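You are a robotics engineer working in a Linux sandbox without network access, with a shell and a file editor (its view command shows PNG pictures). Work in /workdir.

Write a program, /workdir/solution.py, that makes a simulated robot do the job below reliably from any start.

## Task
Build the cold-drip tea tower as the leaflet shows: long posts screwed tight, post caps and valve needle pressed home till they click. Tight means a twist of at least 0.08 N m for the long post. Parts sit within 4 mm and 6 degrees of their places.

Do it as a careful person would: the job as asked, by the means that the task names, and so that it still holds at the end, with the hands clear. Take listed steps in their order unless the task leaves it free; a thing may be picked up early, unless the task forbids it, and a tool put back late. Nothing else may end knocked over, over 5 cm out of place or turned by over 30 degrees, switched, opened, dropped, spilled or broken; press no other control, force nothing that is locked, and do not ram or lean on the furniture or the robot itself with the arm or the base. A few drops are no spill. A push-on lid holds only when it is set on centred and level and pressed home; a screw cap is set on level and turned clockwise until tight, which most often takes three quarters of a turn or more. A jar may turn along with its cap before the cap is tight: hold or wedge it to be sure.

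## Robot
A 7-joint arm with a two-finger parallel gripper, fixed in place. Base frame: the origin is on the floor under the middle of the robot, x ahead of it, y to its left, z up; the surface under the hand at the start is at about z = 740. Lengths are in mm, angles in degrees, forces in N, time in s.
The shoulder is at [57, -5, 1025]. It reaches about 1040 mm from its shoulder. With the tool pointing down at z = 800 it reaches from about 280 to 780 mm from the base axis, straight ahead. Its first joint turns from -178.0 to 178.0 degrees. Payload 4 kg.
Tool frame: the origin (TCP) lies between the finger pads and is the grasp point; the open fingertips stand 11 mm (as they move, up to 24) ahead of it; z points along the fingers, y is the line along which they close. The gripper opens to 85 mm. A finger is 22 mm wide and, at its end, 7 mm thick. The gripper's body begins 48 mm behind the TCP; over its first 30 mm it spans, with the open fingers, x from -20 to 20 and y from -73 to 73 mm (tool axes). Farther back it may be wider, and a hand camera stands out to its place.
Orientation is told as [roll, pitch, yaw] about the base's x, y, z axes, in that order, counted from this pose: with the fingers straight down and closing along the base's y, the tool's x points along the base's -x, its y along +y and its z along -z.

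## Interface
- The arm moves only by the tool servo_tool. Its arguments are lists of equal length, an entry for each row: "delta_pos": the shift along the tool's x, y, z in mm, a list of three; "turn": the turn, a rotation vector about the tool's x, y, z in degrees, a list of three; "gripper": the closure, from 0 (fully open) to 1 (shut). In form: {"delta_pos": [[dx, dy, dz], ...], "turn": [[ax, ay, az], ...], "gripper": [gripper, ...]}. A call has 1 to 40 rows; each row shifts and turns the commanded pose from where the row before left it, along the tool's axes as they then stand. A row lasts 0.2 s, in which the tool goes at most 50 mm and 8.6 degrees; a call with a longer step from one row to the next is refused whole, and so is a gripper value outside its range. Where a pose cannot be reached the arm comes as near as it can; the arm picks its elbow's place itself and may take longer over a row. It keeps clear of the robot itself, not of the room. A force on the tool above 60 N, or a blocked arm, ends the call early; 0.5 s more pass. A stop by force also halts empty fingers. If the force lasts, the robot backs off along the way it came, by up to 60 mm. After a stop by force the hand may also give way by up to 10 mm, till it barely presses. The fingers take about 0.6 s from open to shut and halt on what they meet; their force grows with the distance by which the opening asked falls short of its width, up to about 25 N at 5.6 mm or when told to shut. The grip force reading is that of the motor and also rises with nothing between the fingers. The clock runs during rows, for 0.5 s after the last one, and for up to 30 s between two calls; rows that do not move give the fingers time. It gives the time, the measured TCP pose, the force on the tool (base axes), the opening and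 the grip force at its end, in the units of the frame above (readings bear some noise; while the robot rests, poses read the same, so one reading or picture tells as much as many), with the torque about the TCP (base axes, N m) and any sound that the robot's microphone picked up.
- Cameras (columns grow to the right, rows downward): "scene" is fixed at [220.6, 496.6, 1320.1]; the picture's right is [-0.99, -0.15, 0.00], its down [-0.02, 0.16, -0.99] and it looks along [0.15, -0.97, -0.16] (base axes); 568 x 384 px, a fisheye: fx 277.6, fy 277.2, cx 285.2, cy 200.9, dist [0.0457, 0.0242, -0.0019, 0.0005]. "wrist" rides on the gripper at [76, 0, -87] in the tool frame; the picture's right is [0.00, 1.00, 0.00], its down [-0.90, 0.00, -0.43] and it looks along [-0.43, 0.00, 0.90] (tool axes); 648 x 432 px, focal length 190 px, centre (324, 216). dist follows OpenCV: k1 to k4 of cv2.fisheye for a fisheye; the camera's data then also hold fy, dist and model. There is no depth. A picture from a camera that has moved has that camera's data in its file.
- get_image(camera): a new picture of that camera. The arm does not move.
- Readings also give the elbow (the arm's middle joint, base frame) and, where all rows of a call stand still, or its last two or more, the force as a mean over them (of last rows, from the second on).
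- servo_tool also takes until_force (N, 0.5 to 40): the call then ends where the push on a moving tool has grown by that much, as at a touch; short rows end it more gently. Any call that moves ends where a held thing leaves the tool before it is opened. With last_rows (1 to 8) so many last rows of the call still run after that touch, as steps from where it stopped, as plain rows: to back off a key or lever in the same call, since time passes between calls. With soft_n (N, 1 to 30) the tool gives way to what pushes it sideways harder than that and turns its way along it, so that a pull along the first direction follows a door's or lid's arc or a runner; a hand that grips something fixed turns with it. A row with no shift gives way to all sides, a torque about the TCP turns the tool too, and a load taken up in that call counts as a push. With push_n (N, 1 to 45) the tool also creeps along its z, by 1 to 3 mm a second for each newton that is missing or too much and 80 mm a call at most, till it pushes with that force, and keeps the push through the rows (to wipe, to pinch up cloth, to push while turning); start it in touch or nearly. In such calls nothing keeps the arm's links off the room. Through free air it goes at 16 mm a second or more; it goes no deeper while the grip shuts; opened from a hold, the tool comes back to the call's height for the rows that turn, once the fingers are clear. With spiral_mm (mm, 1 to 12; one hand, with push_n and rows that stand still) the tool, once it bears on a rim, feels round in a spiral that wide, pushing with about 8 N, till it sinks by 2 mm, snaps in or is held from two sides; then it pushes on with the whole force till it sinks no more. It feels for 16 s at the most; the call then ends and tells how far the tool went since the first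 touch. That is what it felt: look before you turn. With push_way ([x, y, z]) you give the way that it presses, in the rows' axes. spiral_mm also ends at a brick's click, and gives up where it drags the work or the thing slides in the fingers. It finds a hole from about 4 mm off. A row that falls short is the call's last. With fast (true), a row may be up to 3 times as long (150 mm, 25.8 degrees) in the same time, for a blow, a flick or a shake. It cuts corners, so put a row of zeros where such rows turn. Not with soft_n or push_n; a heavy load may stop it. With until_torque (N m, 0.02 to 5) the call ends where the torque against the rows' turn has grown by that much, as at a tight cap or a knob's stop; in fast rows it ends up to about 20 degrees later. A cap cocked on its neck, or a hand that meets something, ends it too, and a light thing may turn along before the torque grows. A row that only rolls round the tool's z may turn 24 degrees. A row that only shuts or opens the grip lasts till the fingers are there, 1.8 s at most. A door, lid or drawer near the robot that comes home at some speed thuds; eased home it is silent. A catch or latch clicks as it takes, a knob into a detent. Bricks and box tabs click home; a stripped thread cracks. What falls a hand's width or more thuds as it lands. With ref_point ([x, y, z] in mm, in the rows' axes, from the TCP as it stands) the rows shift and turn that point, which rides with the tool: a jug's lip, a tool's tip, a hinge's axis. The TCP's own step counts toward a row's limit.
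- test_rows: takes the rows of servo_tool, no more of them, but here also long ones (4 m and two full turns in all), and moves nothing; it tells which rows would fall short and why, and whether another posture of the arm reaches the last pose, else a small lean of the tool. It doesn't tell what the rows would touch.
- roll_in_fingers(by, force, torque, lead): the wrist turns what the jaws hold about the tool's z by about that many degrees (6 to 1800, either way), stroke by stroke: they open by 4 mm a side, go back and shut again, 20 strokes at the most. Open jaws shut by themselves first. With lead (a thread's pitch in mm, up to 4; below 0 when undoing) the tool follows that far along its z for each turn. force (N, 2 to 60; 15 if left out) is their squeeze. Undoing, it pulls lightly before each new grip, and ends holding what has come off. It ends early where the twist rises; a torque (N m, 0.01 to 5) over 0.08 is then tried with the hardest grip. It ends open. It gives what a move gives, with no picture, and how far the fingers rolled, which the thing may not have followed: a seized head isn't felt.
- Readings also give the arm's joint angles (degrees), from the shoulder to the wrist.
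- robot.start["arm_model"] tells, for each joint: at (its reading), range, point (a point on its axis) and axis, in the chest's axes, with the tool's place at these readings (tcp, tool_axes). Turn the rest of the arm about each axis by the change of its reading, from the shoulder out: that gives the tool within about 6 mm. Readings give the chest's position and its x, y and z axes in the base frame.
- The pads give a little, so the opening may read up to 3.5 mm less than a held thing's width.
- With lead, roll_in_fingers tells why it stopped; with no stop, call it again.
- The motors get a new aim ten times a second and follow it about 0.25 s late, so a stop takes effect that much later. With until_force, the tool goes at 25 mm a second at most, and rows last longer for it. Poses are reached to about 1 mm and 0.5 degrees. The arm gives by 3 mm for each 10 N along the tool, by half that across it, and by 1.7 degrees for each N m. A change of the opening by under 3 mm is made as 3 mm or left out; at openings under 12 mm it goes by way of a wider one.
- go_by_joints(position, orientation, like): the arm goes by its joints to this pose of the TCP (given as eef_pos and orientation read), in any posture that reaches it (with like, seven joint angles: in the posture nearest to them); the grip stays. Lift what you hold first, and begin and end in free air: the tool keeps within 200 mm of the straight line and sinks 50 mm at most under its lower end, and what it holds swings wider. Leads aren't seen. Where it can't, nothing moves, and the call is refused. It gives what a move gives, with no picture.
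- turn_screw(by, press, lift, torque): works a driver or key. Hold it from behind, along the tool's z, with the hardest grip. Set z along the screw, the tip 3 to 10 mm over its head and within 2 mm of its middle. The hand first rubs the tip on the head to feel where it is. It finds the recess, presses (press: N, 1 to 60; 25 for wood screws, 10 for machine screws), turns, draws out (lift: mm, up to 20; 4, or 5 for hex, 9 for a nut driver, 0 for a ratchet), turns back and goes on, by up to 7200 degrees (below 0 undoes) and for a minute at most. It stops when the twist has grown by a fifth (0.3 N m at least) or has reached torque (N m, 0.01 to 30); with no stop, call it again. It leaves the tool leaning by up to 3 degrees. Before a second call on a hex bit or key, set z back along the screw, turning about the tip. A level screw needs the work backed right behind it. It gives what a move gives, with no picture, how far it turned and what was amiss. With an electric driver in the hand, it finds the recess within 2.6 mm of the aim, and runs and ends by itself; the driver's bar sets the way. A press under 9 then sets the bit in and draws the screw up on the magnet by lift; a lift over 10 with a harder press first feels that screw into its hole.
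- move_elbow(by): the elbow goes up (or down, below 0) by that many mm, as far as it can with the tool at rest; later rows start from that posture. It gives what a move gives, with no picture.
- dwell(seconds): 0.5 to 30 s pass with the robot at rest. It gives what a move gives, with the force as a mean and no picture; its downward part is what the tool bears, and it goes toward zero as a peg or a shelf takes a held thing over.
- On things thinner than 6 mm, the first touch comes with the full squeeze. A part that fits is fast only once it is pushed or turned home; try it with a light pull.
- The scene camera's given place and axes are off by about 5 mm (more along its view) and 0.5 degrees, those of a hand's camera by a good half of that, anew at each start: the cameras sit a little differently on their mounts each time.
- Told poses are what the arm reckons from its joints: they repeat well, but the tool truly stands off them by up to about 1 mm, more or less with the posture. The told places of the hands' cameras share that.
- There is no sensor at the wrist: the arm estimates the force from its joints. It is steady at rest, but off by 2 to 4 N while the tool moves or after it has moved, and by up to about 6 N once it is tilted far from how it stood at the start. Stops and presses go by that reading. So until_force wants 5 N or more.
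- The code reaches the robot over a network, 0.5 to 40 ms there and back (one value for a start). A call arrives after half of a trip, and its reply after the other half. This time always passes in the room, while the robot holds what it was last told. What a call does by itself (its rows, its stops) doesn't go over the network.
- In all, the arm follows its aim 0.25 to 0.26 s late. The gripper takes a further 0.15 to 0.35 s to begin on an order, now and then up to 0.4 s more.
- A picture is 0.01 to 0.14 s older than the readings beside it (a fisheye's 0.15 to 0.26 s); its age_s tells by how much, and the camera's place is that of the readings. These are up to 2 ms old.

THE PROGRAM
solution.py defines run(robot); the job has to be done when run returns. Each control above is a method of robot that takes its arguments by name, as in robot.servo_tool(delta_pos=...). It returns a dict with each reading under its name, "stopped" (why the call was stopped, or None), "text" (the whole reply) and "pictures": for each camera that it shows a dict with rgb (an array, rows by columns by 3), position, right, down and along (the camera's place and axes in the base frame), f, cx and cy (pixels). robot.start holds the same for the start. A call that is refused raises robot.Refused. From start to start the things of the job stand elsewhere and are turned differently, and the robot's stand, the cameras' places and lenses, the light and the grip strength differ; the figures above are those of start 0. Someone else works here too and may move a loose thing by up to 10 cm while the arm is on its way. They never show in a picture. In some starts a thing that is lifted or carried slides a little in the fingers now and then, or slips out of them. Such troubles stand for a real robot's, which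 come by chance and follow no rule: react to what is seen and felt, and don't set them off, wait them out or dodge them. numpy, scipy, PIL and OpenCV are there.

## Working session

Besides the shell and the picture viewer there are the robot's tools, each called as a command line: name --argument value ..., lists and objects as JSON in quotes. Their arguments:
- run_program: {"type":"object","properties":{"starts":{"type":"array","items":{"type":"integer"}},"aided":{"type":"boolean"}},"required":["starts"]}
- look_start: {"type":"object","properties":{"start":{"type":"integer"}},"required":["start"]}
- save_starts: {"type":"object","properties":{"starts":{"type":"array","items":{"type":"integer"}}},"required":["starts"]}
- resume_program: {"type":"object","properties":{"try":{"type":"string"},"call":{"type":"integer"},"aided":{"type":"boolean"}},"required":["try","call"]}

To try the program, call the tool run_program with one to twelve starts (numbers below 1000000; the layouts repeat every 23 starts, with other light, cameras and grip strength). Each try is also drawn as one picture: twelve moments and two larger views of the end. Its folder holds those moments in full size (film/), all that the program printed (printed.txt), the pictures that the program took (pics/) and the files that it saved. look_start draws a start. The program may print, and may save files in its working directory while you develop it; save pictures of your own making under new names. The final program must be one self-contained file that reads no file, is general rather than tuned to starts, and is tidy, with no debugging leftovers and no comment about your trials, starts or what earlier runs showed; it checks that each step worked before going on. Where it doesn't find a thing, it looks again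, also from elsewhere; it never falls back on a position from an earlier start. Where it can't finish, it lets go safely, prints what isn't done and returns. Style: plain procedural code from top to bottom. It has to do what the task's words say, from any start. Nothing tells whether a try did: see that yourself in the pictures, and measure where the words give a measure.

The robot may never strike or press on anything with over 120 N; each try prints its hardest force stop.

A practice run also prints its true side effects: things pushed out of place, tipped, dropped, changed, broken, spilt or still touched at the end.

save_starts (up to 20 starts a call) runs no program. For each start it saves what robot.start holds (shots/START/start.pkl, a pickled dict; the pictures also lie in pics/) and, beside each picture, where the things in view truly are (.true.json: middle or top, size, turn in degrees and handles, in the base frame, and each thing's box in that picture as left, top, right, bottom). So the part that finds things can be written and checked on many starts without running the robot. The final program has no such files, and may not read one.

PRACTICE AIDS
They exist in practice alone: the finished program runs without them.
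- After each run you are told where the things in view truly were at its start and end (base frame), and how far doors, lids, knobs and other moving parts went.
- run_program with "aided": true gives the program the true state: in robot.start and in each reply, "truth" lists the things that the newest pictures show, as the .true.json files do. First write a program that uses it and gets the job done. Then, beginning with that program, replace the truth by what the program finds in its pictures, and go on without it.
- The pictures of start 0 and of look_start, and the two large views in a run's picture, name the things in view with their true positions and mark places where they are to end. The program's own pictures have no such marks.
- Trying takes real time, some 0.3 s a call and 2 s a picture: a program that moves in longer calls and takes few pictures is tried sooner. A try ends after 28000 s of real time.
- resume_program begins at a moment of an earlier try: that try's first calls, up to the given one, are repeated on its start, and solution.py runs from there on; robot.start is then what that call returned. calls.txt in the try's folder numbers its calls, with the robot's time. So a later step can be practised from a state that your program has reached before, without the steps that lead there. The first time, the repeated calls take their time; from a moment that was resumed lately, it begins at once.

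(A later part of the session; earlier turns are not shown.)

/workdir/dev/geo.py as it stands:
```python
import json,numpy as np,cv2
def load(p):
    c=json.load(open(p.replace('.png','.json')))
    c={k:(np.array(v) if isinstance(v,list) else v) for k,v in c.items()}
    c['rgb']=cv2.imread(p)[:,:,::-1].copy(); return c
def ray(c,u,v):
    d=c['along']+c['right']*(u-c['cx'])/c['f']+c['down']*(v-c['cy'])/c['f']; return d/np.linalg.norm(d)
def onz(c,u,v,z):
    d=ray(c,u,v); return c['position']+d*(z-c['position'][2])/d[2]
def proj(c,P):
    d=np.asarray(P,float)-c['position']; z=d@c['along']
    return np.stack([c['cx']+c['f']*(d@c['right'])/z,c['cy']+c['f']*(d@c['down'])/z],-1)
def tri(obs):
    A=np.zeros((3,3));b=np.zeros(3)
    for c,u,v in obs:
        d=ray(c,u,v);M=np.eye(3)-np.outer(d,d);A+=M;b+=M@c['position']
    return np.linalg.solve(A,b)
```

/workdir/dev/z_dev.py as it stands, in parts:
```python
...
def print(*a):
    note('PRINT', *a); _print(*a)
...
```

```bash
cd /workdir && cat dev/build.py dev/z_dev.py dev/off.py dev/sub.py dev/q.py; ls runs; ls runs/017_start27 | head -50; ls start0 start0/pics shots | head -60
```

```text
# build.py [dev|final] [run step]
import sys,glob,pickle,zlib,base64,re
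src=''.join(open(f).read() for f in sorted(glob.glob('/workdir/src/*.py')))
if sys.argv[1]=='dev':
    dev=open('/workdir/dev/z_dev.py').read()
    if len(sys.argv)>2:
        b=open(glob.glob(f'/workdir/runs/{sys.argv[2]}*/ck_{int(sys.argv[3]):02d}.pkl')[0],'rb').read()
        dev=dev.replace('RESUME = None','RESUME = %r'%base64.b64encode(zlib.compress(b)).decode());print('resume at call',pickle.loads(b)[0])
    src+=dev
else:
    src=src.replace("    if not restore():  # dev\n        ","    ")
    src=''.join(l for l in src.splitlines(True) if not l.rstrip().endswith('# dev') and not l.lstrip().startswith('note('))
compile(src,'solution.py','exec')
open('/workdir/solution.py','w').write(src)


import pickle, base64, zlib, time
np.set_printoptions(precision=2, suppress=True, linewidth=200)
DOWN4 = pose_of(rotation=DOWN)
CALLS = [0]
RESUME = None
def P6(p): return np.r_[p[:3,3],turn_of(p[:3,:3])]
def AX(p): return np.r_[p[:3,3],np.degrees(p[:2,2])]
def note(*a):
    with open('log.txt', 'a') as f: _print('[%d]' % CALLS[0], *[round(float(x), 2) if isinstance(x, (float, np.floating)) else x for x in a], file=f)
_print = print
def print(*a):
    note('PRINT', *a); _print(*a)
def heard(reply):
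    if reply is getattr(state, 'last_heard', None): return
    state.last_heard = reply
    for l in reply.get('text', '').split('\n'):
        if 'sound' in l or 'heard' in l or 'click' in l or 'thud' in l: note('    SOUND', l[:200])
    if reply.get('stopped') and 'as much as was asked' not in reply['stopped']: note('    STOP', reply['stopped'][:200])
class Counting:
    def __init__(s, r): s.r = r; s.start = r.start; s.Refused = r.Refused
    def __getattr__(s, n):
        f = getattr(s.r, n)
        def g(**k):
            CALLS[0] += 1
            q = f(**k)
            if 'truth' in q: TRUTH.append((CALLS[0], q['truth']))
            return q
        return g
TRUTH = []
def checkpoint():
    d = {k: v for k, v in vars(state).items() if k not in ('robot', 'reply', 'options', 'last_heard', 'tool', 'opening')}
    pickle.dump((CALLS[0], d), open('ck_%02d.pkl' % state.done, 'wb'))
def restore():
    if RESUME is None: return False
    CALLS[0], d = pickle.loads(zlib.decompress(base64.b64decode(RESUME)))
    vars(state).update(d)
    return True
_run = run
def run(robot):
    t = time.process_time()
    try: _run(Counting(robot))
    finally:
        if TRUTH: pickle.dump(TRUTH, open('truth.pkl', 'wb'))
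        print('END done', state.done, 'cpu %.0f' % (time.process_time() - t), 'time', state.reply['time_s'])
# offline helpers
import sys,glob,json,os,pickle
sys.path.insert(0,'/workdir/dev')
import geo
for f in sorted(glob.glob('/workdir/src/[a-y]_*.py')): exec(compile(open(f).read(),f,'exec'),globals())
note=lambda *a:print(*a)
heard=lambda r:0
np.set_printoptions(precision=2,suppress=True,linewidth=170)
state.mount=np.zeros(7)
MOUNT=pose_of([76.35,0,-86.0],np.array([[0,1,0],[-.9026,0,-.4305],[-.4305,0,.9026]]).T)
def V(path,opening=85):
    c=geo.load(path);v=view_of(c,None,opening);v.tool=v.told@np.linalg.inv(MOUNT);v.path=path;return v
def pics(run): return sorted(glob.glob(f'/workdir/runs/{run}/pics/*wrist.png'))
def overlay(v,parts,sc=4,pad=12,covers=(),box=None):
    O=[outline(v,n,p,covers) for n,p in parts];Q=[project(v,o[0]) for o in O]
    A=np.concatenate(Q+[np.zeros((0,2))])
    if box is not None: lo,hi=np.array(box[:2]),np.array(box[2:])
    elif len(A): lo=np.maximum(A.min(0)-pad,0).astype(int);hi=np.minimum(A.max(0)+pad,[648,432]).astype(int)
    else: lo,hi=np.array([0,0]),np.array([648,432])
    im=v.image[lo[1]:hi[1],lo[0]:hi[0],::-1];im=np.clip(255*(im/np.percentile(im,99.5))**.8,0,255).astype(np.uint8)
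    if sc>20: sc=sc/max(im.shape[:2])
    im=cv2.resize(im,None,fx=sc,fy=sc,interpolation=cv2.INTER_CUBIC)
    for (P,N),q in zip(O,Q):
        if not len(P): continue
        d,w=nearest_edges(v,P,N,1)
        for p,dd,ww in zip(q,d,w): cv2.circle(im,tuple(np.round(((p-lo+.5)*sc-.5)*16).astype(int)),14,(0,255,0) if ww>.3 and abs(dd)<.7 else (0,0,255),-1,cv2.LINE_AA,4)
    return im
def sheet(ims,out,cols=4):
    rows=[]
    for k in range(0,len(ims),cols):
        r=ims[k:k+cols];h=max(i.shape[0] for i in r);rows.append(np.hstack([np.pad(i,((0,h-i.shape[0]+3),(0,3),(0,0))) for i in r]))
    w=max(r.shape[1] for r in rows);cv2.imwrite(out,np.vstack([np.pad(r,((0,0),(0,w-r.shape[1]),(0,0))) for r in rows]))
def P6(p): return np.r_[p[:3,3],turn_of(p[:3,:3])]
def AX(p): return np.r_[p[:3,3],np.degrees(p[:2,2])]
def dims(views,name,pose,covers=(),wins=(2,1.5,1,1),free=np.array([3,3,0,0,0,1])):
    """per-rim dz, dr; poses: one pose, or a list with one for each view"""
    shape=SHAPES[name];out={}
    poses=pose if isinstance(pose,list) else [fit(views,name,pose,free,covers=covers)[0]]*len(views)
    for v,pose in zip(views,poses):
        P,N=outline(v,name,pose,covers,spacing=1.0)
        if not len(P): continue
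        L=carried(np.linalg.inv(pose),P);d,w=nearest_edges(v,P,N,wins[0]);J=pixel_rates(v,P,N,pose)
        for i in range(len(P)):
            key=None
            for s in shape:
                o=L[i,:2]-s.at;r=np.linalg.norm(o)
                for z,rr in ((s.z0,s.r0),(s.z1,s.r1),(s.z0,s.bore),(s.z1,s.bore)):
                    if rr and abs(r-rr)<1e-3 and abs(L[i,2]-z)<1e-3: key=('rim',z,rr);oo=o/r
                if key is None and s.r0 and s.z0<L[i,2]<s.z1 and abs(r-np.interp(L[i,2],[s.z0,s.z1],[s.r0,s.r1]))<1e-3: key=('limb',s.z0,s.r0);oo=o/r
            out.setdefault(key,[]).append([J[i,2],J[i,:2]@oo,d[i],w[i]])
    print(name,P6(poses[0]))
    for k in sorted(out):
        a=np.array(out[k]);x=np.zeros(2)
        for it in range(8):
            W=a[:,3]/(1+((a[:,2]-a[:,:2]@x)/.35)**2);H=(a[:,:2].T*W)@a[:,:2]+np.eye(2)*.3
            x=np.linalg.solve(H,(a[:,:2].T*W)@a[:,2])
        print('  ',k,'n',len(a),'good %.2f'%W.mean(),'z %.2f r %.2f'%(k[1]+x[0],k[2]+x[1]),'sd',np.sqrt(np.diag(np.linalg.inv(H)))*.7)
    return poses[0]
NAMES={'tower base':'base','shelf ring':'ring','glass carafe':'carafe','carafe funnel':'funnel','short leaf glass':'leaf glass','tall water glass':'water glass','stemmed leaf filter':'filter','drip spreader':'spreader','ice grid':'ice grid','wooden lid':'lid','post cap':'cap','long post':'long post','short post':'short post','glass holder':'holder'}
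def truth_of(run):
    t=pickle.load(open(f'/workdir/runs/{run}/truth.pkl','rb'))+json.load(open(f'/workdir/shots/{int(run.split("start")[1])%23}/pics/000_wrist.true.json'))['things']+json.load(open(f'/workdir/shots/{int(run.split("start")[1])%23}/pics/000_scene.true.json'))['things']
    out=[]
    for x in t:
        n=NAMES.get(x['name'])
        if n and not any(o.name==n and np.linalg.norm(o.c-x['centre'])<5 for o in out):
            out.append(SimpleNamespace(name=n,c=np.array(x['centre']),tilt=x['tilt'],yaw=x['yaw'],pose=standing(*x['centre'][:2],x['foot_top_z'][0],x['yaw'])))
    return out
SURVEYS=[os.path.basename(r) for r in sorted(glob.glob('/workdir/runs/014_*')) if os.path.exists(r+'/truth.pkl')]
def CK(run,step):
    c,d=pickle.load(open(glob.glob(f'/workdir/runs/{run}*/ck_{step:02d}.pkl')[0],'rb'));vars(state).update(d);return c
def PV(run,call,opening=85):
    f=[p for p in sorted(glob.glob(f'/workdir/runs/{run}*/pics/*wrist.png')) if int(os.path.basename(p).split('_')[0])>=call]
    return V(min(f,key=lambda p:int(os.path.basename(p).split('_')[0])),opening)
def TR(run,call,name=None):
    T=pickle.load(open(glob.glob(f'/workdir/runs/{run}*/truth.pkl')[0],'rb'));t=min(T,key=lambda a:abs(a[0]-call))[1]
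    return [(x['name'],x['centre'],x['tilt'],x['yaw'],x['foot_top_z']) for x in t if name is None or name in x['name']]
def raw(v,box,sc=4):
    im=v.image[box[1]:box[3],box[0]:box[2],::-1];im=np.clip(255*(im/np.percentile(im,99.5))**.7,0,255).astype(np.uint8)
    return cv2.resize(im,None,fx=sc,fy=sc,interpolation=cv2.INTER_CUBIC)
def PV(run,call,opening=85):
    d=glob.glob(f'/workdir/runs/{run}*')[0]
    calls=[int(l.split()[0]) for l in open(d+'/calls.txt') if 'get_image' in l]
    f=sorted(glob.glob(d+'/pics/*wrist.png'),key=lambda p:int(os.path.basename(p).split('_')[0]))
    n=min(len(f)-1,len(calls));f=f[-n:];calls=calls[-n:]
    return V(f[int(np.argmin(abs(np.array(calls)-call)))],opening)
import re
def calls(run,step):
    f=glob.glob(f'/workdir/runs/{run}*')[0];t=open(f+'/log.txt' if os.path.exists(f+'/log.txt') else f+'/printed.txt').read()
    t=t.split(f'STEP {step} ')[1].split('STEP')[0];out={}
    for c,k in re.findall(r'\[(\d+)\] +(\w+)',t): out.setdefault(k,[]).append(int(c))
    w=re.findall(r'way \[([^\]]*)\].*open ([\d.]+) tilt ([\d.]+)',t)[-1]
    return out,np.array(w[0].split(),float),float(w[1]),float(w[2])
def sub(p,*pairs):
    p='/workdir/src/'+p if '/' not in p else p
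    s=open(p).read()
    for a,b in pairs:
        assert a in s,(p,a)
        s=s.replace(a,b)
    open(p,'w').write(s)
def cut(p,a,b,new):
    p='/workdir/src/'+p;s=open(p).read();i=s.index(a);j=s.index(b,i+1) if b else len(s)
    open(p,'w').write(s[:i]+new+s[j:])
exec(open('/workdir/dev/off.py').read())
import re
def calls(run,step):
    f=glob.glob(f'/workdir/runs/{run}*')[0];t=open(f+'/log.txt' if os.path.exists(f+'/log.txt') else f+'/printed.txt').read()
    t=t.split(f'STEP {step} ')[1].split('STEP')[0];out={}
    for c,k in re.findall(r'\[(\d+)\] +(\w+)',t): out.setdefault(k,[]).append(int(c))
    w=re.findall(r'way \[([^\]]*)\].*open ([\d.]+) tilt ([\d.]+)',t)[-1]
    return out,np.array(w[0].split(),float),float(w[1]),float(w[2])
ims=[]
for run,steps in (('017_start27',(3,4,5,7,8,12,13,14,16,17,18)),('015',(3,4,5,6,7,8))):
  for st in steps:
    CK(run,st);name=STEPS[st].name;c,p,op,tilt=calls(run,st)
    part=min((t for t in state.things if t.name==name and not t.built),key=lambda t:np.linalg.norm(t.pose[:3,3]-p[:3]))
    if name=='spreader' and run=='015': part.pose=standing(*p[:2])
    vh=PV(run,c['hover'][-1],op);vc=PV(run,c['close'][-1],op);vd=PV(run,c['held'][0],GRIPS[name][1])
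    pose=settle([vh],name,part.pose,6)[0]
    pc,sh=fit([vc],name,pose,[3,3,3,.5,.5,1 if name=='ring' else 0]);p2,sh2=fit([vh,vc],name,pose,[3,3,3,.3,.3,1 if name=='ring' else 0])
    e=vd.tool@np.linalg.inv(vc.tool)@pc;pads=vd.tool@pose_of([0,0,20])
    first,_=search([vd],name,e,{0:span(6,1.5),1:span(1.5,1.5),2:span(6,1.5),4:span(6,1.5)},pads)
    pd,sd=fit([vd],name,e,[4,1,4,.5,4,1 if name=='ring' else 0],pads,first=first)
    print(run,name,tilt,'close z %.2f %.2f both z %.2f %.2f'%(pc[2,3]-pose[2,3],sh,p2[2,3]-pose[2,3],sh2),'moved in hand',step_between(e,pd,pads),'%.2f'%sd)
    if name in('needle','filter','ice grid','cap') and run!='015':
        dims([vh,vc],name,p2,wins=(1.5,),free=np.array([1,1,0,0,0,0]));ims+=[overlay(vc,[(name,p2)],500),overlay(vd,[(name,e)],500)]
sheet(ims,'v/a.png',10)
002_start1
004_start0
005_start0
006_start2
007_start2
008_start2
009_start2
010_start2
011_start2
012_start0
012_start1
013_start0
013_start1
013_start4
014_start23
014_start24
014_start26
014_start27
014_start28
014_start31
014_start32
014_start33
014_start34
014_start39
014_start40
014_start41
015_start23
016_start23
017_start23
017_start27
calls.txt
ck_00.pkl
ck_01.pkl
ck_02.pkl
ck_03.pkl
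ck_04.pkl
ck_05.pkl
ck_06.pkl
ck_07.pkl
ck_08.pkl
ck_09.pkl
ck_10.pkl
ck_11.pkl
ck_12.pkl
ck_13.pkl
ck_14.pkl
ck_15.pkl
ck_16.pkl
ck_17.pkl
ck_18.pkl
film
film.png
pics
printed.txt
solution.py
truth.pkl
shots:
0
1
10
11
12
13
14
15
16
17
18
19
2
20
21
22
23
24
25
3
4
5
6
7
8
9

start0:
pics

start0/pics:
000_scene.json
000_scene.png
000_wrist.json
000_wrist.png
```

```bash
cd /workdir && ls v | head -50; cat runs/017_start27/printed.txt | tail -150 | cut -c1-220
```

```text
a.png
b.png
c.png
d.png
e.png
leaf.png
[396]     at 32.5 [ 0.74 -0.44 -0.14  0.2   0.14  0.24]
[399]     short 1.56 [ 0.54 -0.34] [-1.5, 0.7, 1.0] [0.14, 0.09, 0.07]
[403]   tower [ 0.36 -0.23  0.42  0.05  0.06 -0.  ] 0.72
[403]   seated [ 0.18 -0.57  1.19 -0.06  0.19  0.  ] 0.64 tight [-0.18 -0.66] 0.65 off seat [ 0.01 -0.77]
[403] STEP 17 needle
[403]   way [448.16 380.61 746.    -0.    -0.  ] merit 19.96 open 26 tilt 0.0 terms [ 44.44 543.63 865.5    0.56   0.    -0.  ]
[406]   hover [ 0.48  3.46 -0.  ] 0.96
[409]   close [ 0.02 -0.04 -0.  ] 0.91 off [-0.59 -0.24  0.97  0.05  0.05  0.14]
[411]   width 8.0
[411]   in hand [ 0.03  0.   -0.2  -0.   -0.4   0.  ]
[415]   held [ 0.13 -0.1   0.16 -0.02  0.03 -0.  ] 0.63 free [ 2.8  -0.13 23.96 -0.4  -8.05 -0.  ] 0.86
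[415]   tower [-0.25  0.13 -0.14  0.02  0.05  0.01] 0.71
[417]   held [ 0.14 -0.03  0.16 -0.03  0.03 -0.  ] 0.81 free [-2.34  0.18  6.03  0.    0.2   0.  ] 0.76
[417]   tower [ 0.06 -0.12 -0.47  0.01  0.1   0.01] 0.71
[418]     at 17 [-0.72  0.35 -0.01  0.07 -0.07 -0.24]
[419]     at 13 [ 0.38  0.34  0.29  0.07 -0.07 -0.24]
[422]     short -4.81 [1.08 0.65] [-0.6, -0.2, 1.3] [0.08, -0.11, 0.11]
[423]   pressed [478.6, 9.0, 1089.5] [-4.0, -0.4, 15.2] False
[427]   tower [ 0.08 -0.12  0.5  -0.09  0.15  0.03] 0.59
[427]   seated [ 1.36  0.1  -0.22 -0.46 -1.72 -0.  ] 0.76 tight [0.06 0.05] 0.67 off seat [1.67 0.76]
[427] STEP 18 ice grid
[427]   way [ 463.83 -158.82  740.      0.     -0.  ] merit 19.96 open 33 tilt 0.0 terms [-21.47 433.94 816.5    1.47  -0.     0.  ]
[430]   hover [-0.27  1.26  0.  ] 0.79
[433]   close [ 0.18 -0.25  0.  ] 0.83 off [-0.88 -0.48  0.78  0.   -0.24 -0.03]
[435]   width 14.3
[435]   in hand [ 0.84  0.   -0.7   0.   -0.3  -0.  ]
[439]   held [ 0.12 -0.09 -0.15  0.01 -0.29 -0.  ] 0.83 free [ 0.94 -0.15 -0.92 -0.04 -0.96 -0.  ] 0.83
[439]   tower [-0.38  0.14 -0.42  0.02 -0.19  0.2 ] 0.76
[440]     at 83 [-0.69  0.56 -1.18 -0.22  0.48 -0.41]
[441]     at 79 [-0.23 -0.85  0.02 -0.22  0.58 -0.41]
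[443]     short 52.03 [ 2.14 -0.3 ] [-0.3, -2.3, 2.3] [0.46, -0.22, 0.06]
[446]   held [ 0.21  0.01 -0.04  0.   -0.21  0.  ] 0.85 free [ 0.77 -0.03 -0.62 -0.03 -0.62 -0.  ] 0.82
[446]   tower [-0.69 -0.24  0.14  0.01 -0.22  0.11] 0.74
[448]     at 83 [ 0.01 -0.17  0.72 -0.2   0.09 -0.02]
[449]     at 79 [-0.59 -0.18 -0.98 -0.2   0.09 -0.02]
[451]     short 51.52 [1.37 0.34] [0.2, 0.0, 3.4] [0.05, -0.05, -0.01]
[454]   held [ 0.12  0.02 -0.07  0.   -0.1   0.  ] 0.83 free [ 0.5  -0.02 -0.5  -0.02 -0.36 -0.  ] 0.83
[454]   tower [-0.56  0.09 -0.07 -0.01 -0.08 -0.04] 0.71
[455]     at 83 [-0.32  0.37  0.26 -0.2   0.19  0.01]
[456]     at 79 [-0.02  0.17  0.66 -0.2   0.19  0.01]
[458]     short 51.67 [ 1.81 -0.1 ] [-0.8, -0.6, 1.4] [0.15, 0.04, -0.14]
[461]   held [ 0.13 -0.01 -0.09 -0.02 -0.06 -0.  ] 0.81 free [ 0.48 -0.04 -0.57 -0.04 -0.26 -0.  ] 0.8
[461]   tower [-0.15  0.16  0.11 -0.02 -0.04 -0.08] 0.72
[462]     at 83 [ 0.02 -0.41  0.24 -0.03  0.27  0.1 ]
[463]     at 79 [ 0.08 -0.21 -1.16 -0.03  0.37  0.1 ]
[465]     short 52.06 [1.82 0.21] [-1.0, -1.2, 0.7] [0.38, -0.29, 0.07]
[468]   held [ 0.07  0.01 -0.08 -0.01 -0.04 -0.  ] 0.81 free [ 0.31 -0.01 -0.41 -0.02 -0.15 -0.  ] 0.8
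[468]   tower [-0.19  0.24 -0.08 -0.08 -0.06  0.02] 0.69
[469]     at 83 [-0.15  0.11  0.6  -0.03  0.2   0.08]
[470]     at 79 [-0.25  0.11  0.1  -0.03  0.2   0.08]
[472]     short 51.92 [1.44 0.46] [1.9, -0.2, 1.9] [0.17, 0.08, 0.16]
[475]   held [ 0.05 -0.03 -0.09 -0.02  0.01 -0.  ] 0.79 free [ 0.24 -0.05 -0.41 -0.03 -0.03 -0.  ] 0.79
[475]   tower [-0.03 -0.06 -0.01 -0.05 -0.03 -0.01] 0.68
[476]     at 83 [-0.58  0.35 -0.5  -0.35  0.18  0.08]
[477]     at 79 [ 0.92  0.65 -0.3  -0.35  0.18  0.08]
[479]     short 52.11 [2.35 0.66] [0.0, 0.1, 1.9] [0.23, -0.21, -0.07]
[482]   held [-0.01  0.   -0.   -0.03 -0.02 -0.  ] 0.79 free [ 0.01 -0.01 -0.03 -0.05 -0.03 -0.  ] 0.79
[482]   tower [-0.14  0.11 -0.03 -0.01  0.01  0.07] 0.7
[483]     at 83 [-1.1   0.93  0.64 -0.39  0.19  0.11]
[484]     at 79 [ 0.7  -0.58 -0.36 -0.39  0.2   0.01]
[486]     short 51.95 [1.38 0.61] [-0.7, 0.1, 1.1] [0.0, 0.01, 0.01]
[489]   held [ 0.02 -0.05 -0.06 -0.01  0.02 -0.  ] 0.78 free [ 0.09 -0.05 -0.22 -0.02  0.04 -0.  ] 0.78
[489]   tower [ 0.02 -0.11  0.05 -0.02 -0.01  0.02] 0.69
[490]     at 83 [-0.16  0.19 -0.66 -0.1   0.29  0.1 ]
[491]     at 79 [-0.05  0.09  0.74 -0.1   0.29  0.1 ]
[493]     short 52.27 [2.6  0.82] [-0.1, -1.0, 3.2] [0.16, -0.37, -0.04]
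trouble: the ice grid does not go into its seat
[497]   held [ 0.11 -0.01 -0.06  0.01  0.08  0.  ] 0.81 free [ 0.31 -0.02 -0.38 -0.01  0.09 -0.  ] 0.8
[497]   tower [ 0.04  0.04  0.01  0.07  0.04 -0.27] 0.66
[498]     at 83 [-1.12  0.44 -0.4  -0.06  0.04  0.47]
[499]     at 79 [ 0.49 -0.04 -0.61 -0.06  0.04  0.47]
[501]     short 52.02 [2.29 0.26] [0.2, 0.0, 3.2] [0.17, -0.03, 0.03]
[504]   held [ 0.04 -0.01 -0.04 -0.01  0.03 -0.  ] 0.8 free [ 0.15 -0.01 -0.26 -0.01  0.04 -0.  ] 0.81
[504]   tower [-0.21 -0.07  0.26  0.05  0.02 -0.09] 0.64
[506]     at 83 [ 0.44  0.13  0.48 -0.21 -0.03 -0.34]
[507]     at 79 [ 0.52  0.28  0.67 -0.17  0.06 -0.34]
[509]     short 52.0 [ 1.89 -0.05] [-0.3, -0.6, 1.7] [0.2, -0.16, 0.09]
[512]   held [ 0.03 -0.   -0.04 -0.01  0.02 -0.  ] 0.82 free [ 0.09 -0.01 -0.18 -0.02  0.02 -0.  ] 0.82
[512]   tower [ 0.18 -0.2  -0.26  0.05  0.01  0.  ] 0.66
[513]     at 83 [-0.07  0.07  0.16 -0.15  0.14 -0.35]
[514]     at 79 [-0.07 -0.03 -0.74 -0.15  0.14 -0.35]
[516]     short 52.27 [1.7  0.24] [-1.1, -0.6, 2.3] [0.12, 0.01, -0.08]
[519]   held [-0.01 -0.   -0.03  0.01  0.    0.  ] 0.78 free [ 0.03 -0.   -0.08  0.02 -0.02  0.  ] 0.79
[519]   tower [-0.39  0.09  0.22  0.01 -0.03 -0.04] 0.66
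[520]     at 83 [-0.02  0.26  0.08 -0.17  0.04 -0.31]
[521]     at 79 [ 0.15  0.21 -0.12 -0.13  0.13 -0.31]
[523]     short 52.39 [2.17 0.59] [-0.1, -0.2, 2.2] [0.3, -0.31, -0.05]
[526]   held [ 0.14 -0.05 -0.02  0.02  0.17 -0.  ] 0.77 free [ 0.12 -0.05 -0.06  0.01  0.32 -0.  ] 0.76
[526]   tower [ 0.18 -0.02 -0.03 -0.    0.   -0.02] 0.67
[527]     at 83 [ 0.8  -0.42 -0.06 -0.18 -0.03 -0.29]
[528]     at 79 [-0.38 -0.36 -0.06 -0.22 -0.12 -0.29]
[530]     short 52.16 [ 1.36 -0.24] [0.8, 0.0, 1.4] [0.36, -0.26, 0.19]
[533]   held [ 0.02 -0.07 -0.07  0.05  0.09 -0.  ] 0.76 free [ 0.04 -0.07 -0.15  0.05  0.16 -0.  ] 0.76
[533]   tower [-0.02 -0.1  -0.04 -0.03  0.01  0.03] 0.67
[534]     at 83 [-0.56  0.72 -0.16 -0.13 -0.04 -0.21]
[535]     at 79 [ 1.08 -0.71 -0.85 -0.22 -0.   -0.21]
[537]     short 52.26 [ 2.75 -0.01] [0.6, -0.5, 2.5] [0.19, -0.05, 0.12]
[540]   held [ 0.08  0.01 -0.06  0.02  0.12  0.  ] 0.75 free [ 0.13  0.01 -0.19  0.01  0.23  0.  ] 0.75
[540]   tower [ 0.05 -0.16  0.01  0.02 -0.01 -0.06] 0.64
[541]     at 83 [-0.42  0.09 -0.09 -0.24 -0.34 -0.15]
[542]     at 79 [-0.42  0.19  0.   -0.24 -0.34 -0.15]
[544]     short 52.01 [1.15 0.36] [-0.8, -0.8, 1.6] [0.08, -0.21, -0.07]
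[547]   held [ 0.08 -0.03 -0.11  0.02  0.14 -0.  ] 0.75 free [ 0.22  0.01 -0.33  0.04  0.18  0.  ] 0.74
[547]   tower [-0.11  0.04  0.1   0.02 -0.    0.09] 0.65
[548]     at 83 [-0.45  0.61 -0.38 -0.27 -0.48 -0.24]
[549]     at 79 [ 0.35 -0.39 -0.47 -0.27 -0.48 -0.24]
[551]     short 53.15 [2.03 0.22] [-0.3, -0.4, 0.6] [0.17, -0.27, -0.06]
trouble: the ice grid does not go into its seat
[555]   held [-0.02  0.04  0.03 -0.    0.04  0.  ] 0.75 free [-0.14  0.04  0.17 -0.01  0.11  0.  ] 0.76
[555]   tower [-0.23  0.31 -0.26 -0.04 -0.03  0.07] 0.7
[556]     at 83 [-0.59  0.83  0.14 -0.18 -0.18 -0.41]
[557]     at 79 [ 0.8  -0.78 -0.16 -0.18 -0.18 -0.41]
[559]     short 52.75 [ 1.77 -0.49] [2.1, -1.0, 3.3] [0.28, -0.14, -0.04]
[562]   held [ 0.02  0.07  0.03 -0.02  0.07  0.  ] 0.79 free [-0.08  0.07  0.13 -0.02  0.17  0.  ] 0.79
[562]   tower [ 0.28 -0.15  0.04  0.01  0.    0.06] 0.7
[563]     at 83 [-0.4   0.18  0.77 -0.2  -0.25 -0.47]
[564]     at 79 [-0.39 -0.79 -1.33 -0.1  -0.25 -0.47]
[566]     short 52.69 [ 1.53 -0.54] [1.7, -1.2, 2.3] [0.07, -0.03, -0.07]
[569]   held [-0.03  0.02  0.04 -0.02  0.04  0.  ] 0.78 free [-0.14  0.02  0.14 -0.02  0.14  0.  ] 0.78
[569]   tower [-0.05  0.04  0.01 -0.04 -0.03  0.03] 0.69
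[570]     at 83 [-0.3  -0.16 -0.18 -0.11 -0.19 -0.01]
[571]     at 79 [ 0.4  -0.06 -0.07 -0.11 -0.19 -0.01]
[573]     short 52.03 [1.53 0.03] [0.8, -0.3, 1.1] [0.17, 0.01, 0.11]
[576]   held [-0.05 -0.01  0.06 -0.01  0.05 -0.  ] 0.77 free [-0.21 -0.01  0.23 -0.02  0.17 -0.  ] 0.77
[576]   tower [ 0.16  0.14  0.17 -0.01 -0.    0.06] 0.71
[577]     at 83 [-0.46  1.35  0.09 -0.13 -0.24 -0.07]
[578]     at 79 [-0.07 -0.45  0.69 -0.13 -0.24 -0.07]
[580]     short 52.22 [ 2.38 -0.2 ] [0.3, -0.7, 2.7] [0.12, -0.29, -0.02]
[583]   held [-0.04  0.01  0.03 -0.01  0.04  0.  ] 0.76 free [-0.16  0.01  0.15 -0.    0.14  0.  ] 0.76
[583]   tower [-0.15 -0.02 -0.04 -0.02  0.02 -0.03] 0.71
[584]     at 83 [-0.57  1.25 -0.11 -0.03 -0.09 -0.04]
[585]     at 79 [ 0.12 -0.15 -0.31 -0.03 -0.09 -0.04]
[587]     short 51.72 [2.34 0.22] [0.2, -1.7, 1.5] [0.33, -0.21, -0.04]
[590]   held [ 0.02  0.    0.   -0.    0.06  0.  ] 0.79 free [-0.02  0.    0.01 -0.    0.11  0.  ] 0.78
[590]   tower [-0.16  0.18 -0.07  0.   -0.01 -0.04] 0.7
[591]     at 83 [ 0.51  0.75  0.48  0.06 -0.46 -0.5 ]
[592]     at 79 [-0.73 -0.34  0.46  0.06 -0.36 -0.5 ]
[594]     short 53.38 [ 0.54 -0.15] [-0.1, -1.1, 1.0] [0.29, -0.13, 0.16]
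[597]   held [ 0.02  0.02 -0.01 -0.    0.06  0.  ] 0.8 free [ 0.01  0.02 -0.04 -0.01  0.08  0.  ] 0.8
[597]   tower [ 0.28 -0.14 -0.16  0.02 -0.03  0.04] 0.68
[598]     at 83 [-0.28 -0.31  0.95  0.05 -0.52 -0.53]
[599]     at 79 [ 0.06  0.09  0.16  0.05 -0.62 -0.53]
[601]     short 52.16 [0.97 0.42] [0.9, 0.0, 2.5] [0.15, 0.04, 0.04]
[604]   held [-0.05  0.01  0.03 -0.01  0.02  0.  ] 0.79 free [-0.17  0.03  0.18 -0.01  0.03  0.  ] 0.81
[604]   tower [-0.37  0.07  0.32  0.01 -0.   -0.01] 0.73
[605]     at 83 [-0.31  0.77  0.7   0.04 -0.64 -0.52]
[606]     at 79 [-0.34 -0.12 -0.61  0.04 -0.54 -0.52]
[608]     short 53.81 [0.92 0.06] [0.2, -0.8, 0.1] [0.42, -0.02, 0.13]
trouble: the ice grid does not go into its seat
END done 18 cpu 43 time 1207.4
```

View /workdir/runs/017_start27/film.png

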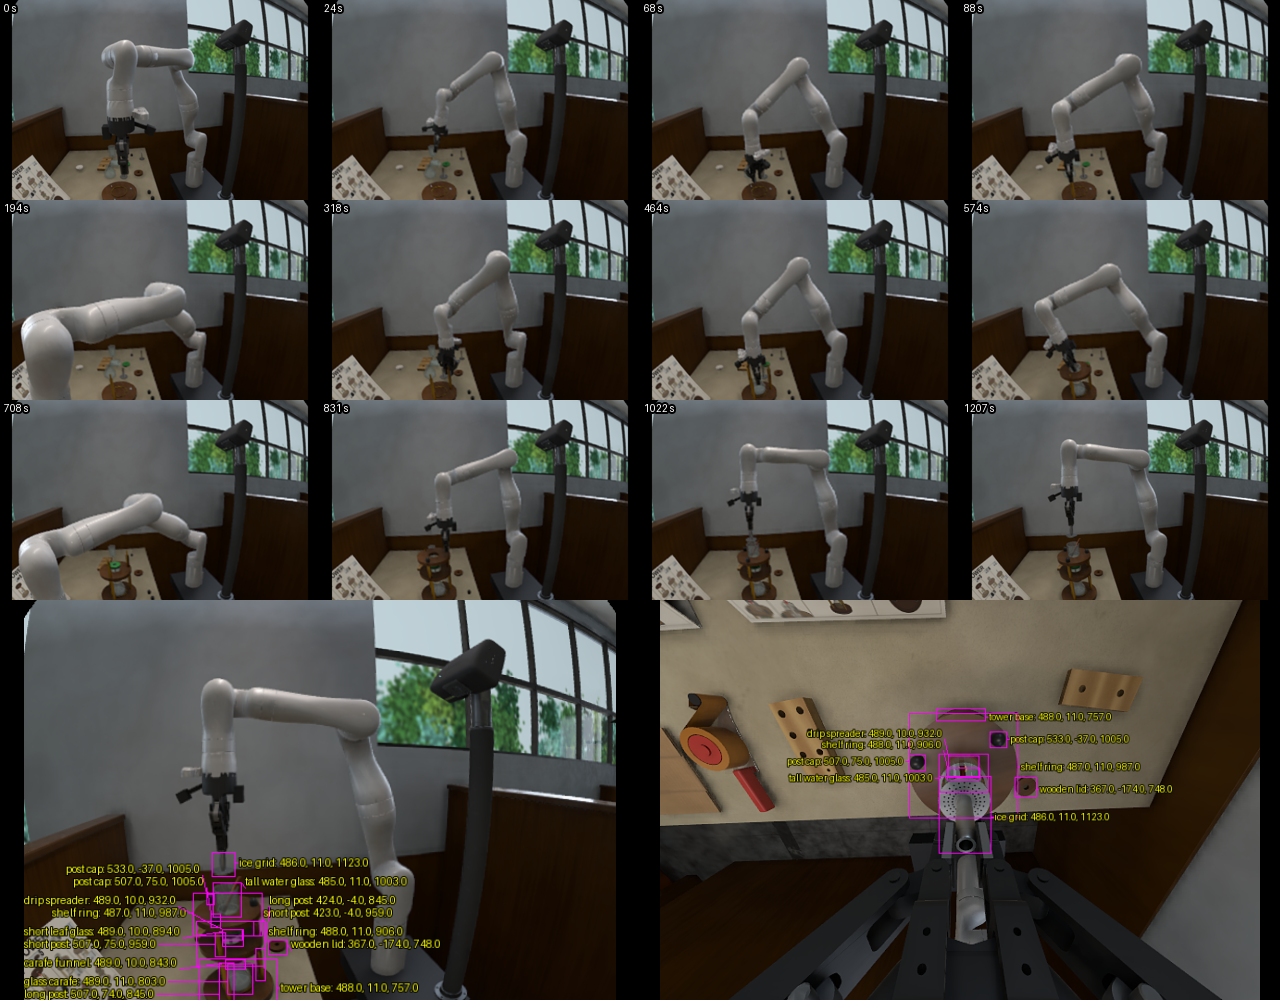

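View /workdir/v/leaf.png

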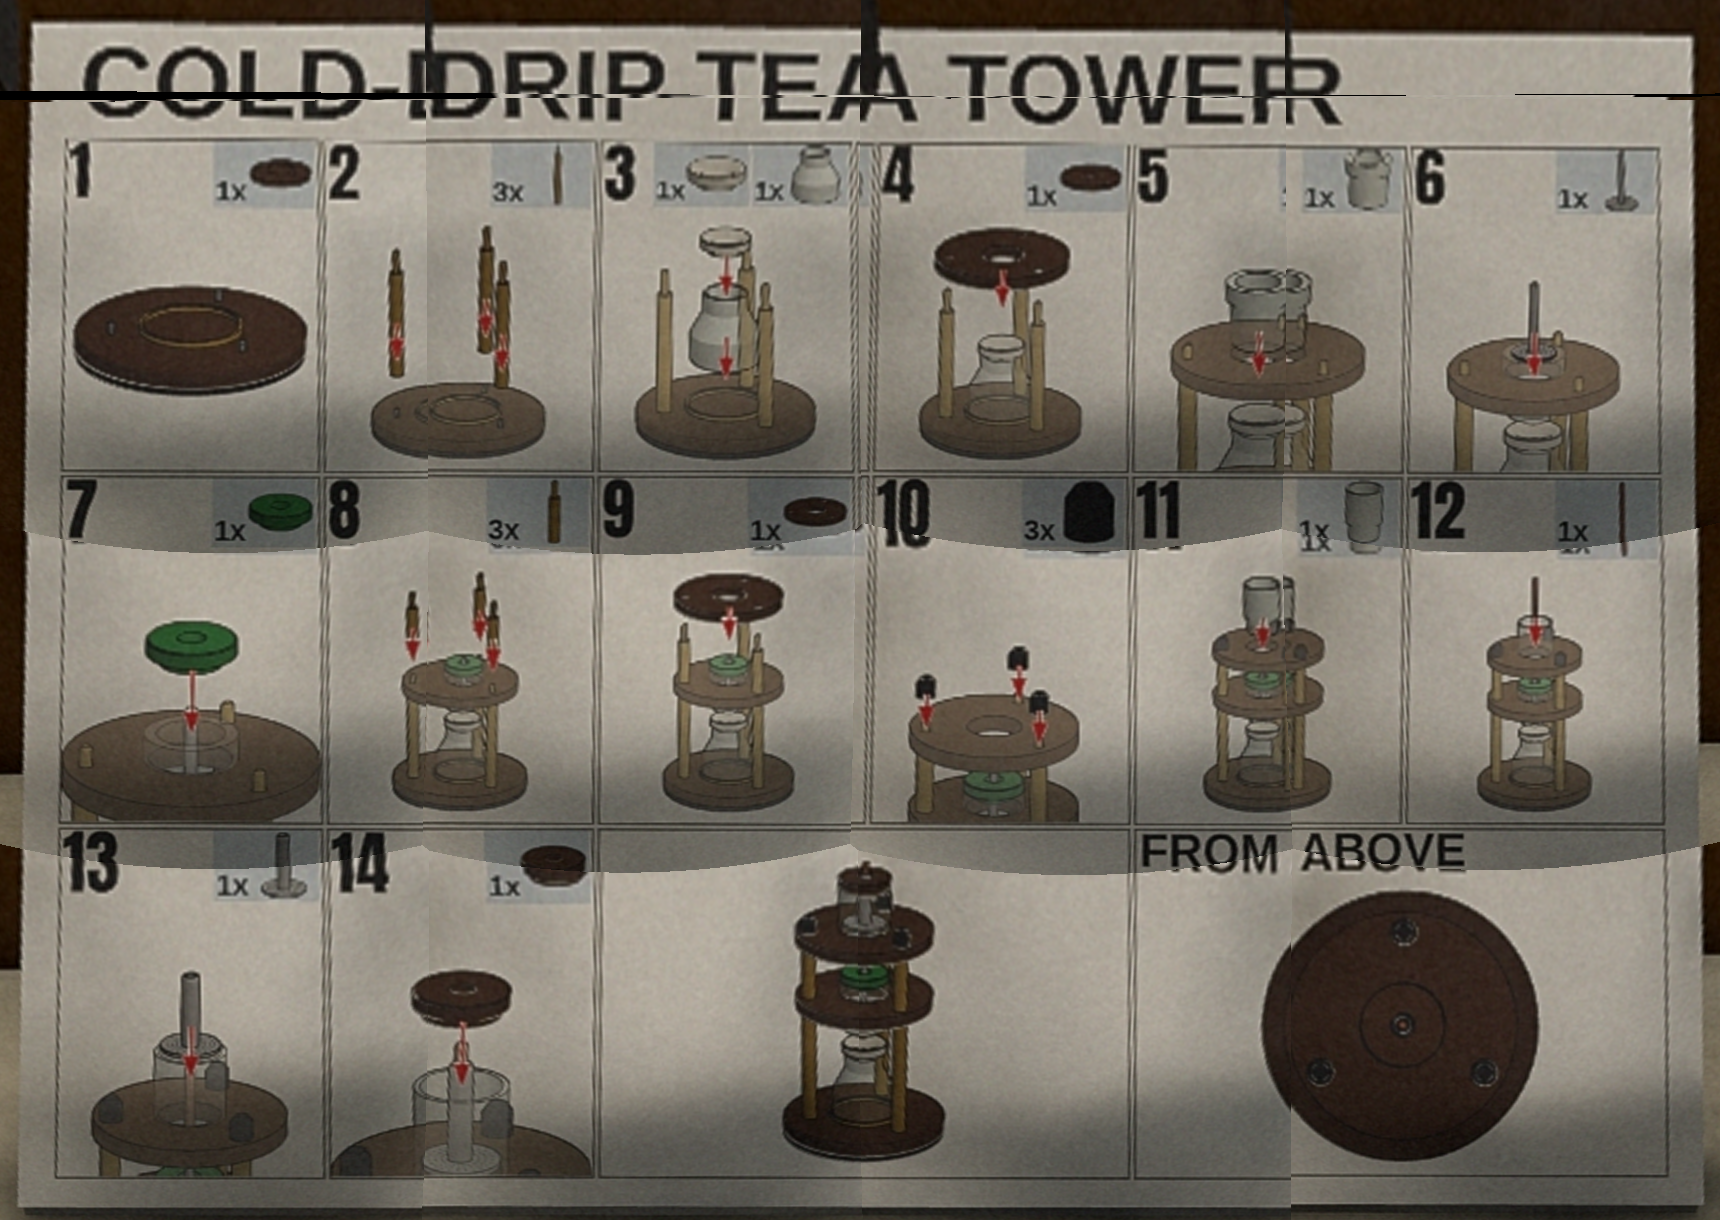

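```bash
cd /workdir && cat dev/leaf.py; python - <<'E'
import json
t=json.load(open('shots/0/pics/000_scene.true.json'))
for x in t['things']: print({k:v for k,v in x.items() if k not in ('box',)})
print([k for k in t])
E
head -c 1500 runs/017_start27/calls.txt
```

```text
import sys;sys.path.insert(0,'dev')
from geo import *
import glob
A=np.array([732.8,-78,746]);B=np.array([765.9,341,744]);C=np.array([873,-89,1006.])
ex=(B-A)/np.linalg.norm(B-A); ey=(C-A); ey-=ex*(ex@ey); ey/=np.linalg.norm(ey)
fs=sorted(glob.glob('runs/005_start0/pics/*wrist.png'))[1:]
s=4
U,V=np.meshgrid(np.arange(430*s)[::-1]/s-5,np.arange(305*s)[::-1]/s-5)
P=A+U[...,None]*ex+V[...,None]*ey
best=np.full(U.shape,-1e9);out=np.zeros(U.shape+(3,),np.uint8)
for f in fs:
    c=load(f);q=proj(c,P).astype(np.float32)
    im=cv2.remap(c['rgb'],q[...,0],q[...,1],cv2.INTER_CUBIC)
    sc=-np.hypot(q[...,0]-324,(q[...,1]-130)*1.2); sc[(q[...,1]>245)|(q[...,1]<2)]-=1000
    m=sc>best; best[m]=sc[m]; out[m]=im[m]
cv2.imwrite('v/leaf.png',out[:,:,::-1])
{'name': 'tower base', 'centre': [523.0, -44.0, 757.0], 'size': [190.0, 190.0, 35.0], 'yaw': -90.0, 'tilt': 0, 'foot_top_z': [740.0, 775.0]}
{'name': 'short post', 'centre': [465.0, 362.0, 791.0], 'size': [16.0, 16.0, 91.0], 'yaw': 74.0, 'tilt': 0, 'foot_top_z': [746.0, 837.0]}
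{'name': 'short post', 'centre': [513.0, 348.0, 791.0], 'size': [16.0, 16.0, 91.0], 'yaw': 74.0, 'tilt': 0, 'foot_top_z': [746.0, 837.0]}
{'name': 'short post', 'centre': [561.0, 334.0, 791.0], 'size': [16.0, 16.0, 91.0], 'yaw': 74.0, 'tilt': 0, 'foot_top_z': [746.0, 837.0]}
{'name': 'shelf ring', 'centre': [401.0, 168.0, 747.0], 'size': [155.0, 155.0, 15.0], 'yaw': 111.0, 'tilt': 0, 'foot_top_z': [740.0, 755.0]}
{'name': 'shelf ring', 'centre': [627.0, 207.0, 747.0], 'size': [155.0, 155.0, 15.0], 'yaw': 174.0, 'tilt': 0, 'foot_top_z': [740.0, 755.0]}
{'name': 'glass carafe', 'centre': [765.0, -150.0, 779.0], 'size': [76.0, 76.0, 78.0], 'yaw': -96.0, 'tilt': 0, 'foot_top_z': [740.0, 818.0]}
{'name': 'carafe funnel', 'centre': [670.0, 52.0, 748.0], 'size': [54.0, 54.0, 17.0], 'yaw': 20.0, 'tilt': 0, 'foot_top_z': [740.0, 757.0]}
{'name': 'short leaf glass', 'centre': [588.0, -519.0, 776.0], 'size': [59.0, 59.0, 72.0], 'yaw': -136.0, 'tilt': 0, 'foot_top_z': [740.0, 812.0]}
{'name': 'tall water glass', 'centre': [801.0, -289.0, 787.0], 'size': [59.0, 59.0, 94.0], 'yaw': 45.0, 'tilt': 0, 'foot_top_z': [740.0, 834.0]}
{'name': 'stemmed leaf filter', 'centre': [442.0, -524.0, 777.0], 'size': [41.0, 41.0, 74.0], 'yaw': 58.0, 'tilt': 0, 'foot_top_z': [740.0, 814.0]}
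{'name': 'drip spreader', 'centre': [464.0, -360.0, 748.0], 'size': [57.0, 57.0, 17.0], 'yaw': 108.0, 'tilt': 0, 'foot_top_z': [740.0, 757.0]}
{'name': 'ice grid', 'centre': [532.0, -191.0, 773.0], 'size': [50.0, 50.0, 66.0], 'yaw': 80.0, 'tilt': 0, 'foot_top_z': [740.0, 806.0]}
{'name': 'wooden lid', 'centre': [430.0, -258.0, 748.0], 'size': [60.0, 60.0, 17.0], 'yaw': -175.0, 'tilt': 0, 'foot_top_z': [740.0, 757.0]}
{'name': 'long post', 'centre': [478.0, 408.0, 827.0], 'size': [16.0, 16.0, 162.0], 'yaw': 74.0, 'tilt': 0, 'foot_top_z': [746.0, 908.0]}
{'name': 'post cap', 'centre': [672.0, -132.0, 750.0], 'size': [19.0, 19.0, 21.0], 'yaw': 172.0, 'tilt': 0, 'foot_top_z': [740.0, 761.0]}
['time_s', 'things']
1 5.8 s servo_tool
2 5.8 s get_image
3 7.6 s servo_tool
4 7.6 s get_image
5 10.2 s servo_tool
6 10.2 s get_image
7 12.2 s servo_tool
8 12.2 s get_image
9 14.2 s servo_tool
10 14.3 s get_image
11 16.2 s servo_tool
12 16.3 s get_image
13 18.4 s servo_tool
14 18.4 s get_image
15 20.4 s servo_tool
16 20.5 s get_image
17 22.5 s servo_tool
18 22.5 s get_image
19 24.5 s servo_tool
20 24.5 s get_image
21 26.7 s servo_tool
22 26.7 s get_image
23 28.5 s servo_tool
24 28.5 s get_image
25 30.5 s servo_tool
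26 30.5 s get_image
27 32.5 s servo_tool
28 32.6 s get_image
29 34.5 s servo_tool
30 34.6 s get_image
31 55.7 s servo_tool
32 55.7 s get_image
33 58.9 s servo_tool
34 58.9 s get_image
35 62.1 s servo_tool
36 62.2 s get_image
37 65.4 s servo_tool
38 65.4 s get_image
39 68.3 s servo_tool
40 72.7 s servo_tool
41 72.8 s get_image
42 73.8 s servo_tool
43 77.6 s servo_tool
44 77.6 s get_image
45 78.6 s servo_tool
46 79.7 s servo_tool
47 81.1 s servo_tool
48 82.6 s servo_tool
49 87.6 s servo_tool
50 87.6 s get_image
51 88.7 s servo_tool
52 89.6 s servo_tool
53 91.5 s servo_tool
54 92.3 s servo_tool
55 94.3 s servo_tool
56 157.2 s roll_in_fingers
57 182.9 s roll_in_fingers
58 184.2 s servo_tool
59 185.8 s servo_tool
60 185.8 s get_image
61 187.9 s servo_tool
62 192.5 s servo_tool
63 192.5 s get_image
64 193.6 s servo_tool
65 197.1 s servo_tool
66 197.1 s get_image
67 198.3 s servo_tool
68 199.7 s servo_tool
69 201.2 s servo_tool
70 208.2 s servo_tool
71 208.2 s get_image
72 209.3 s servo_tool
```

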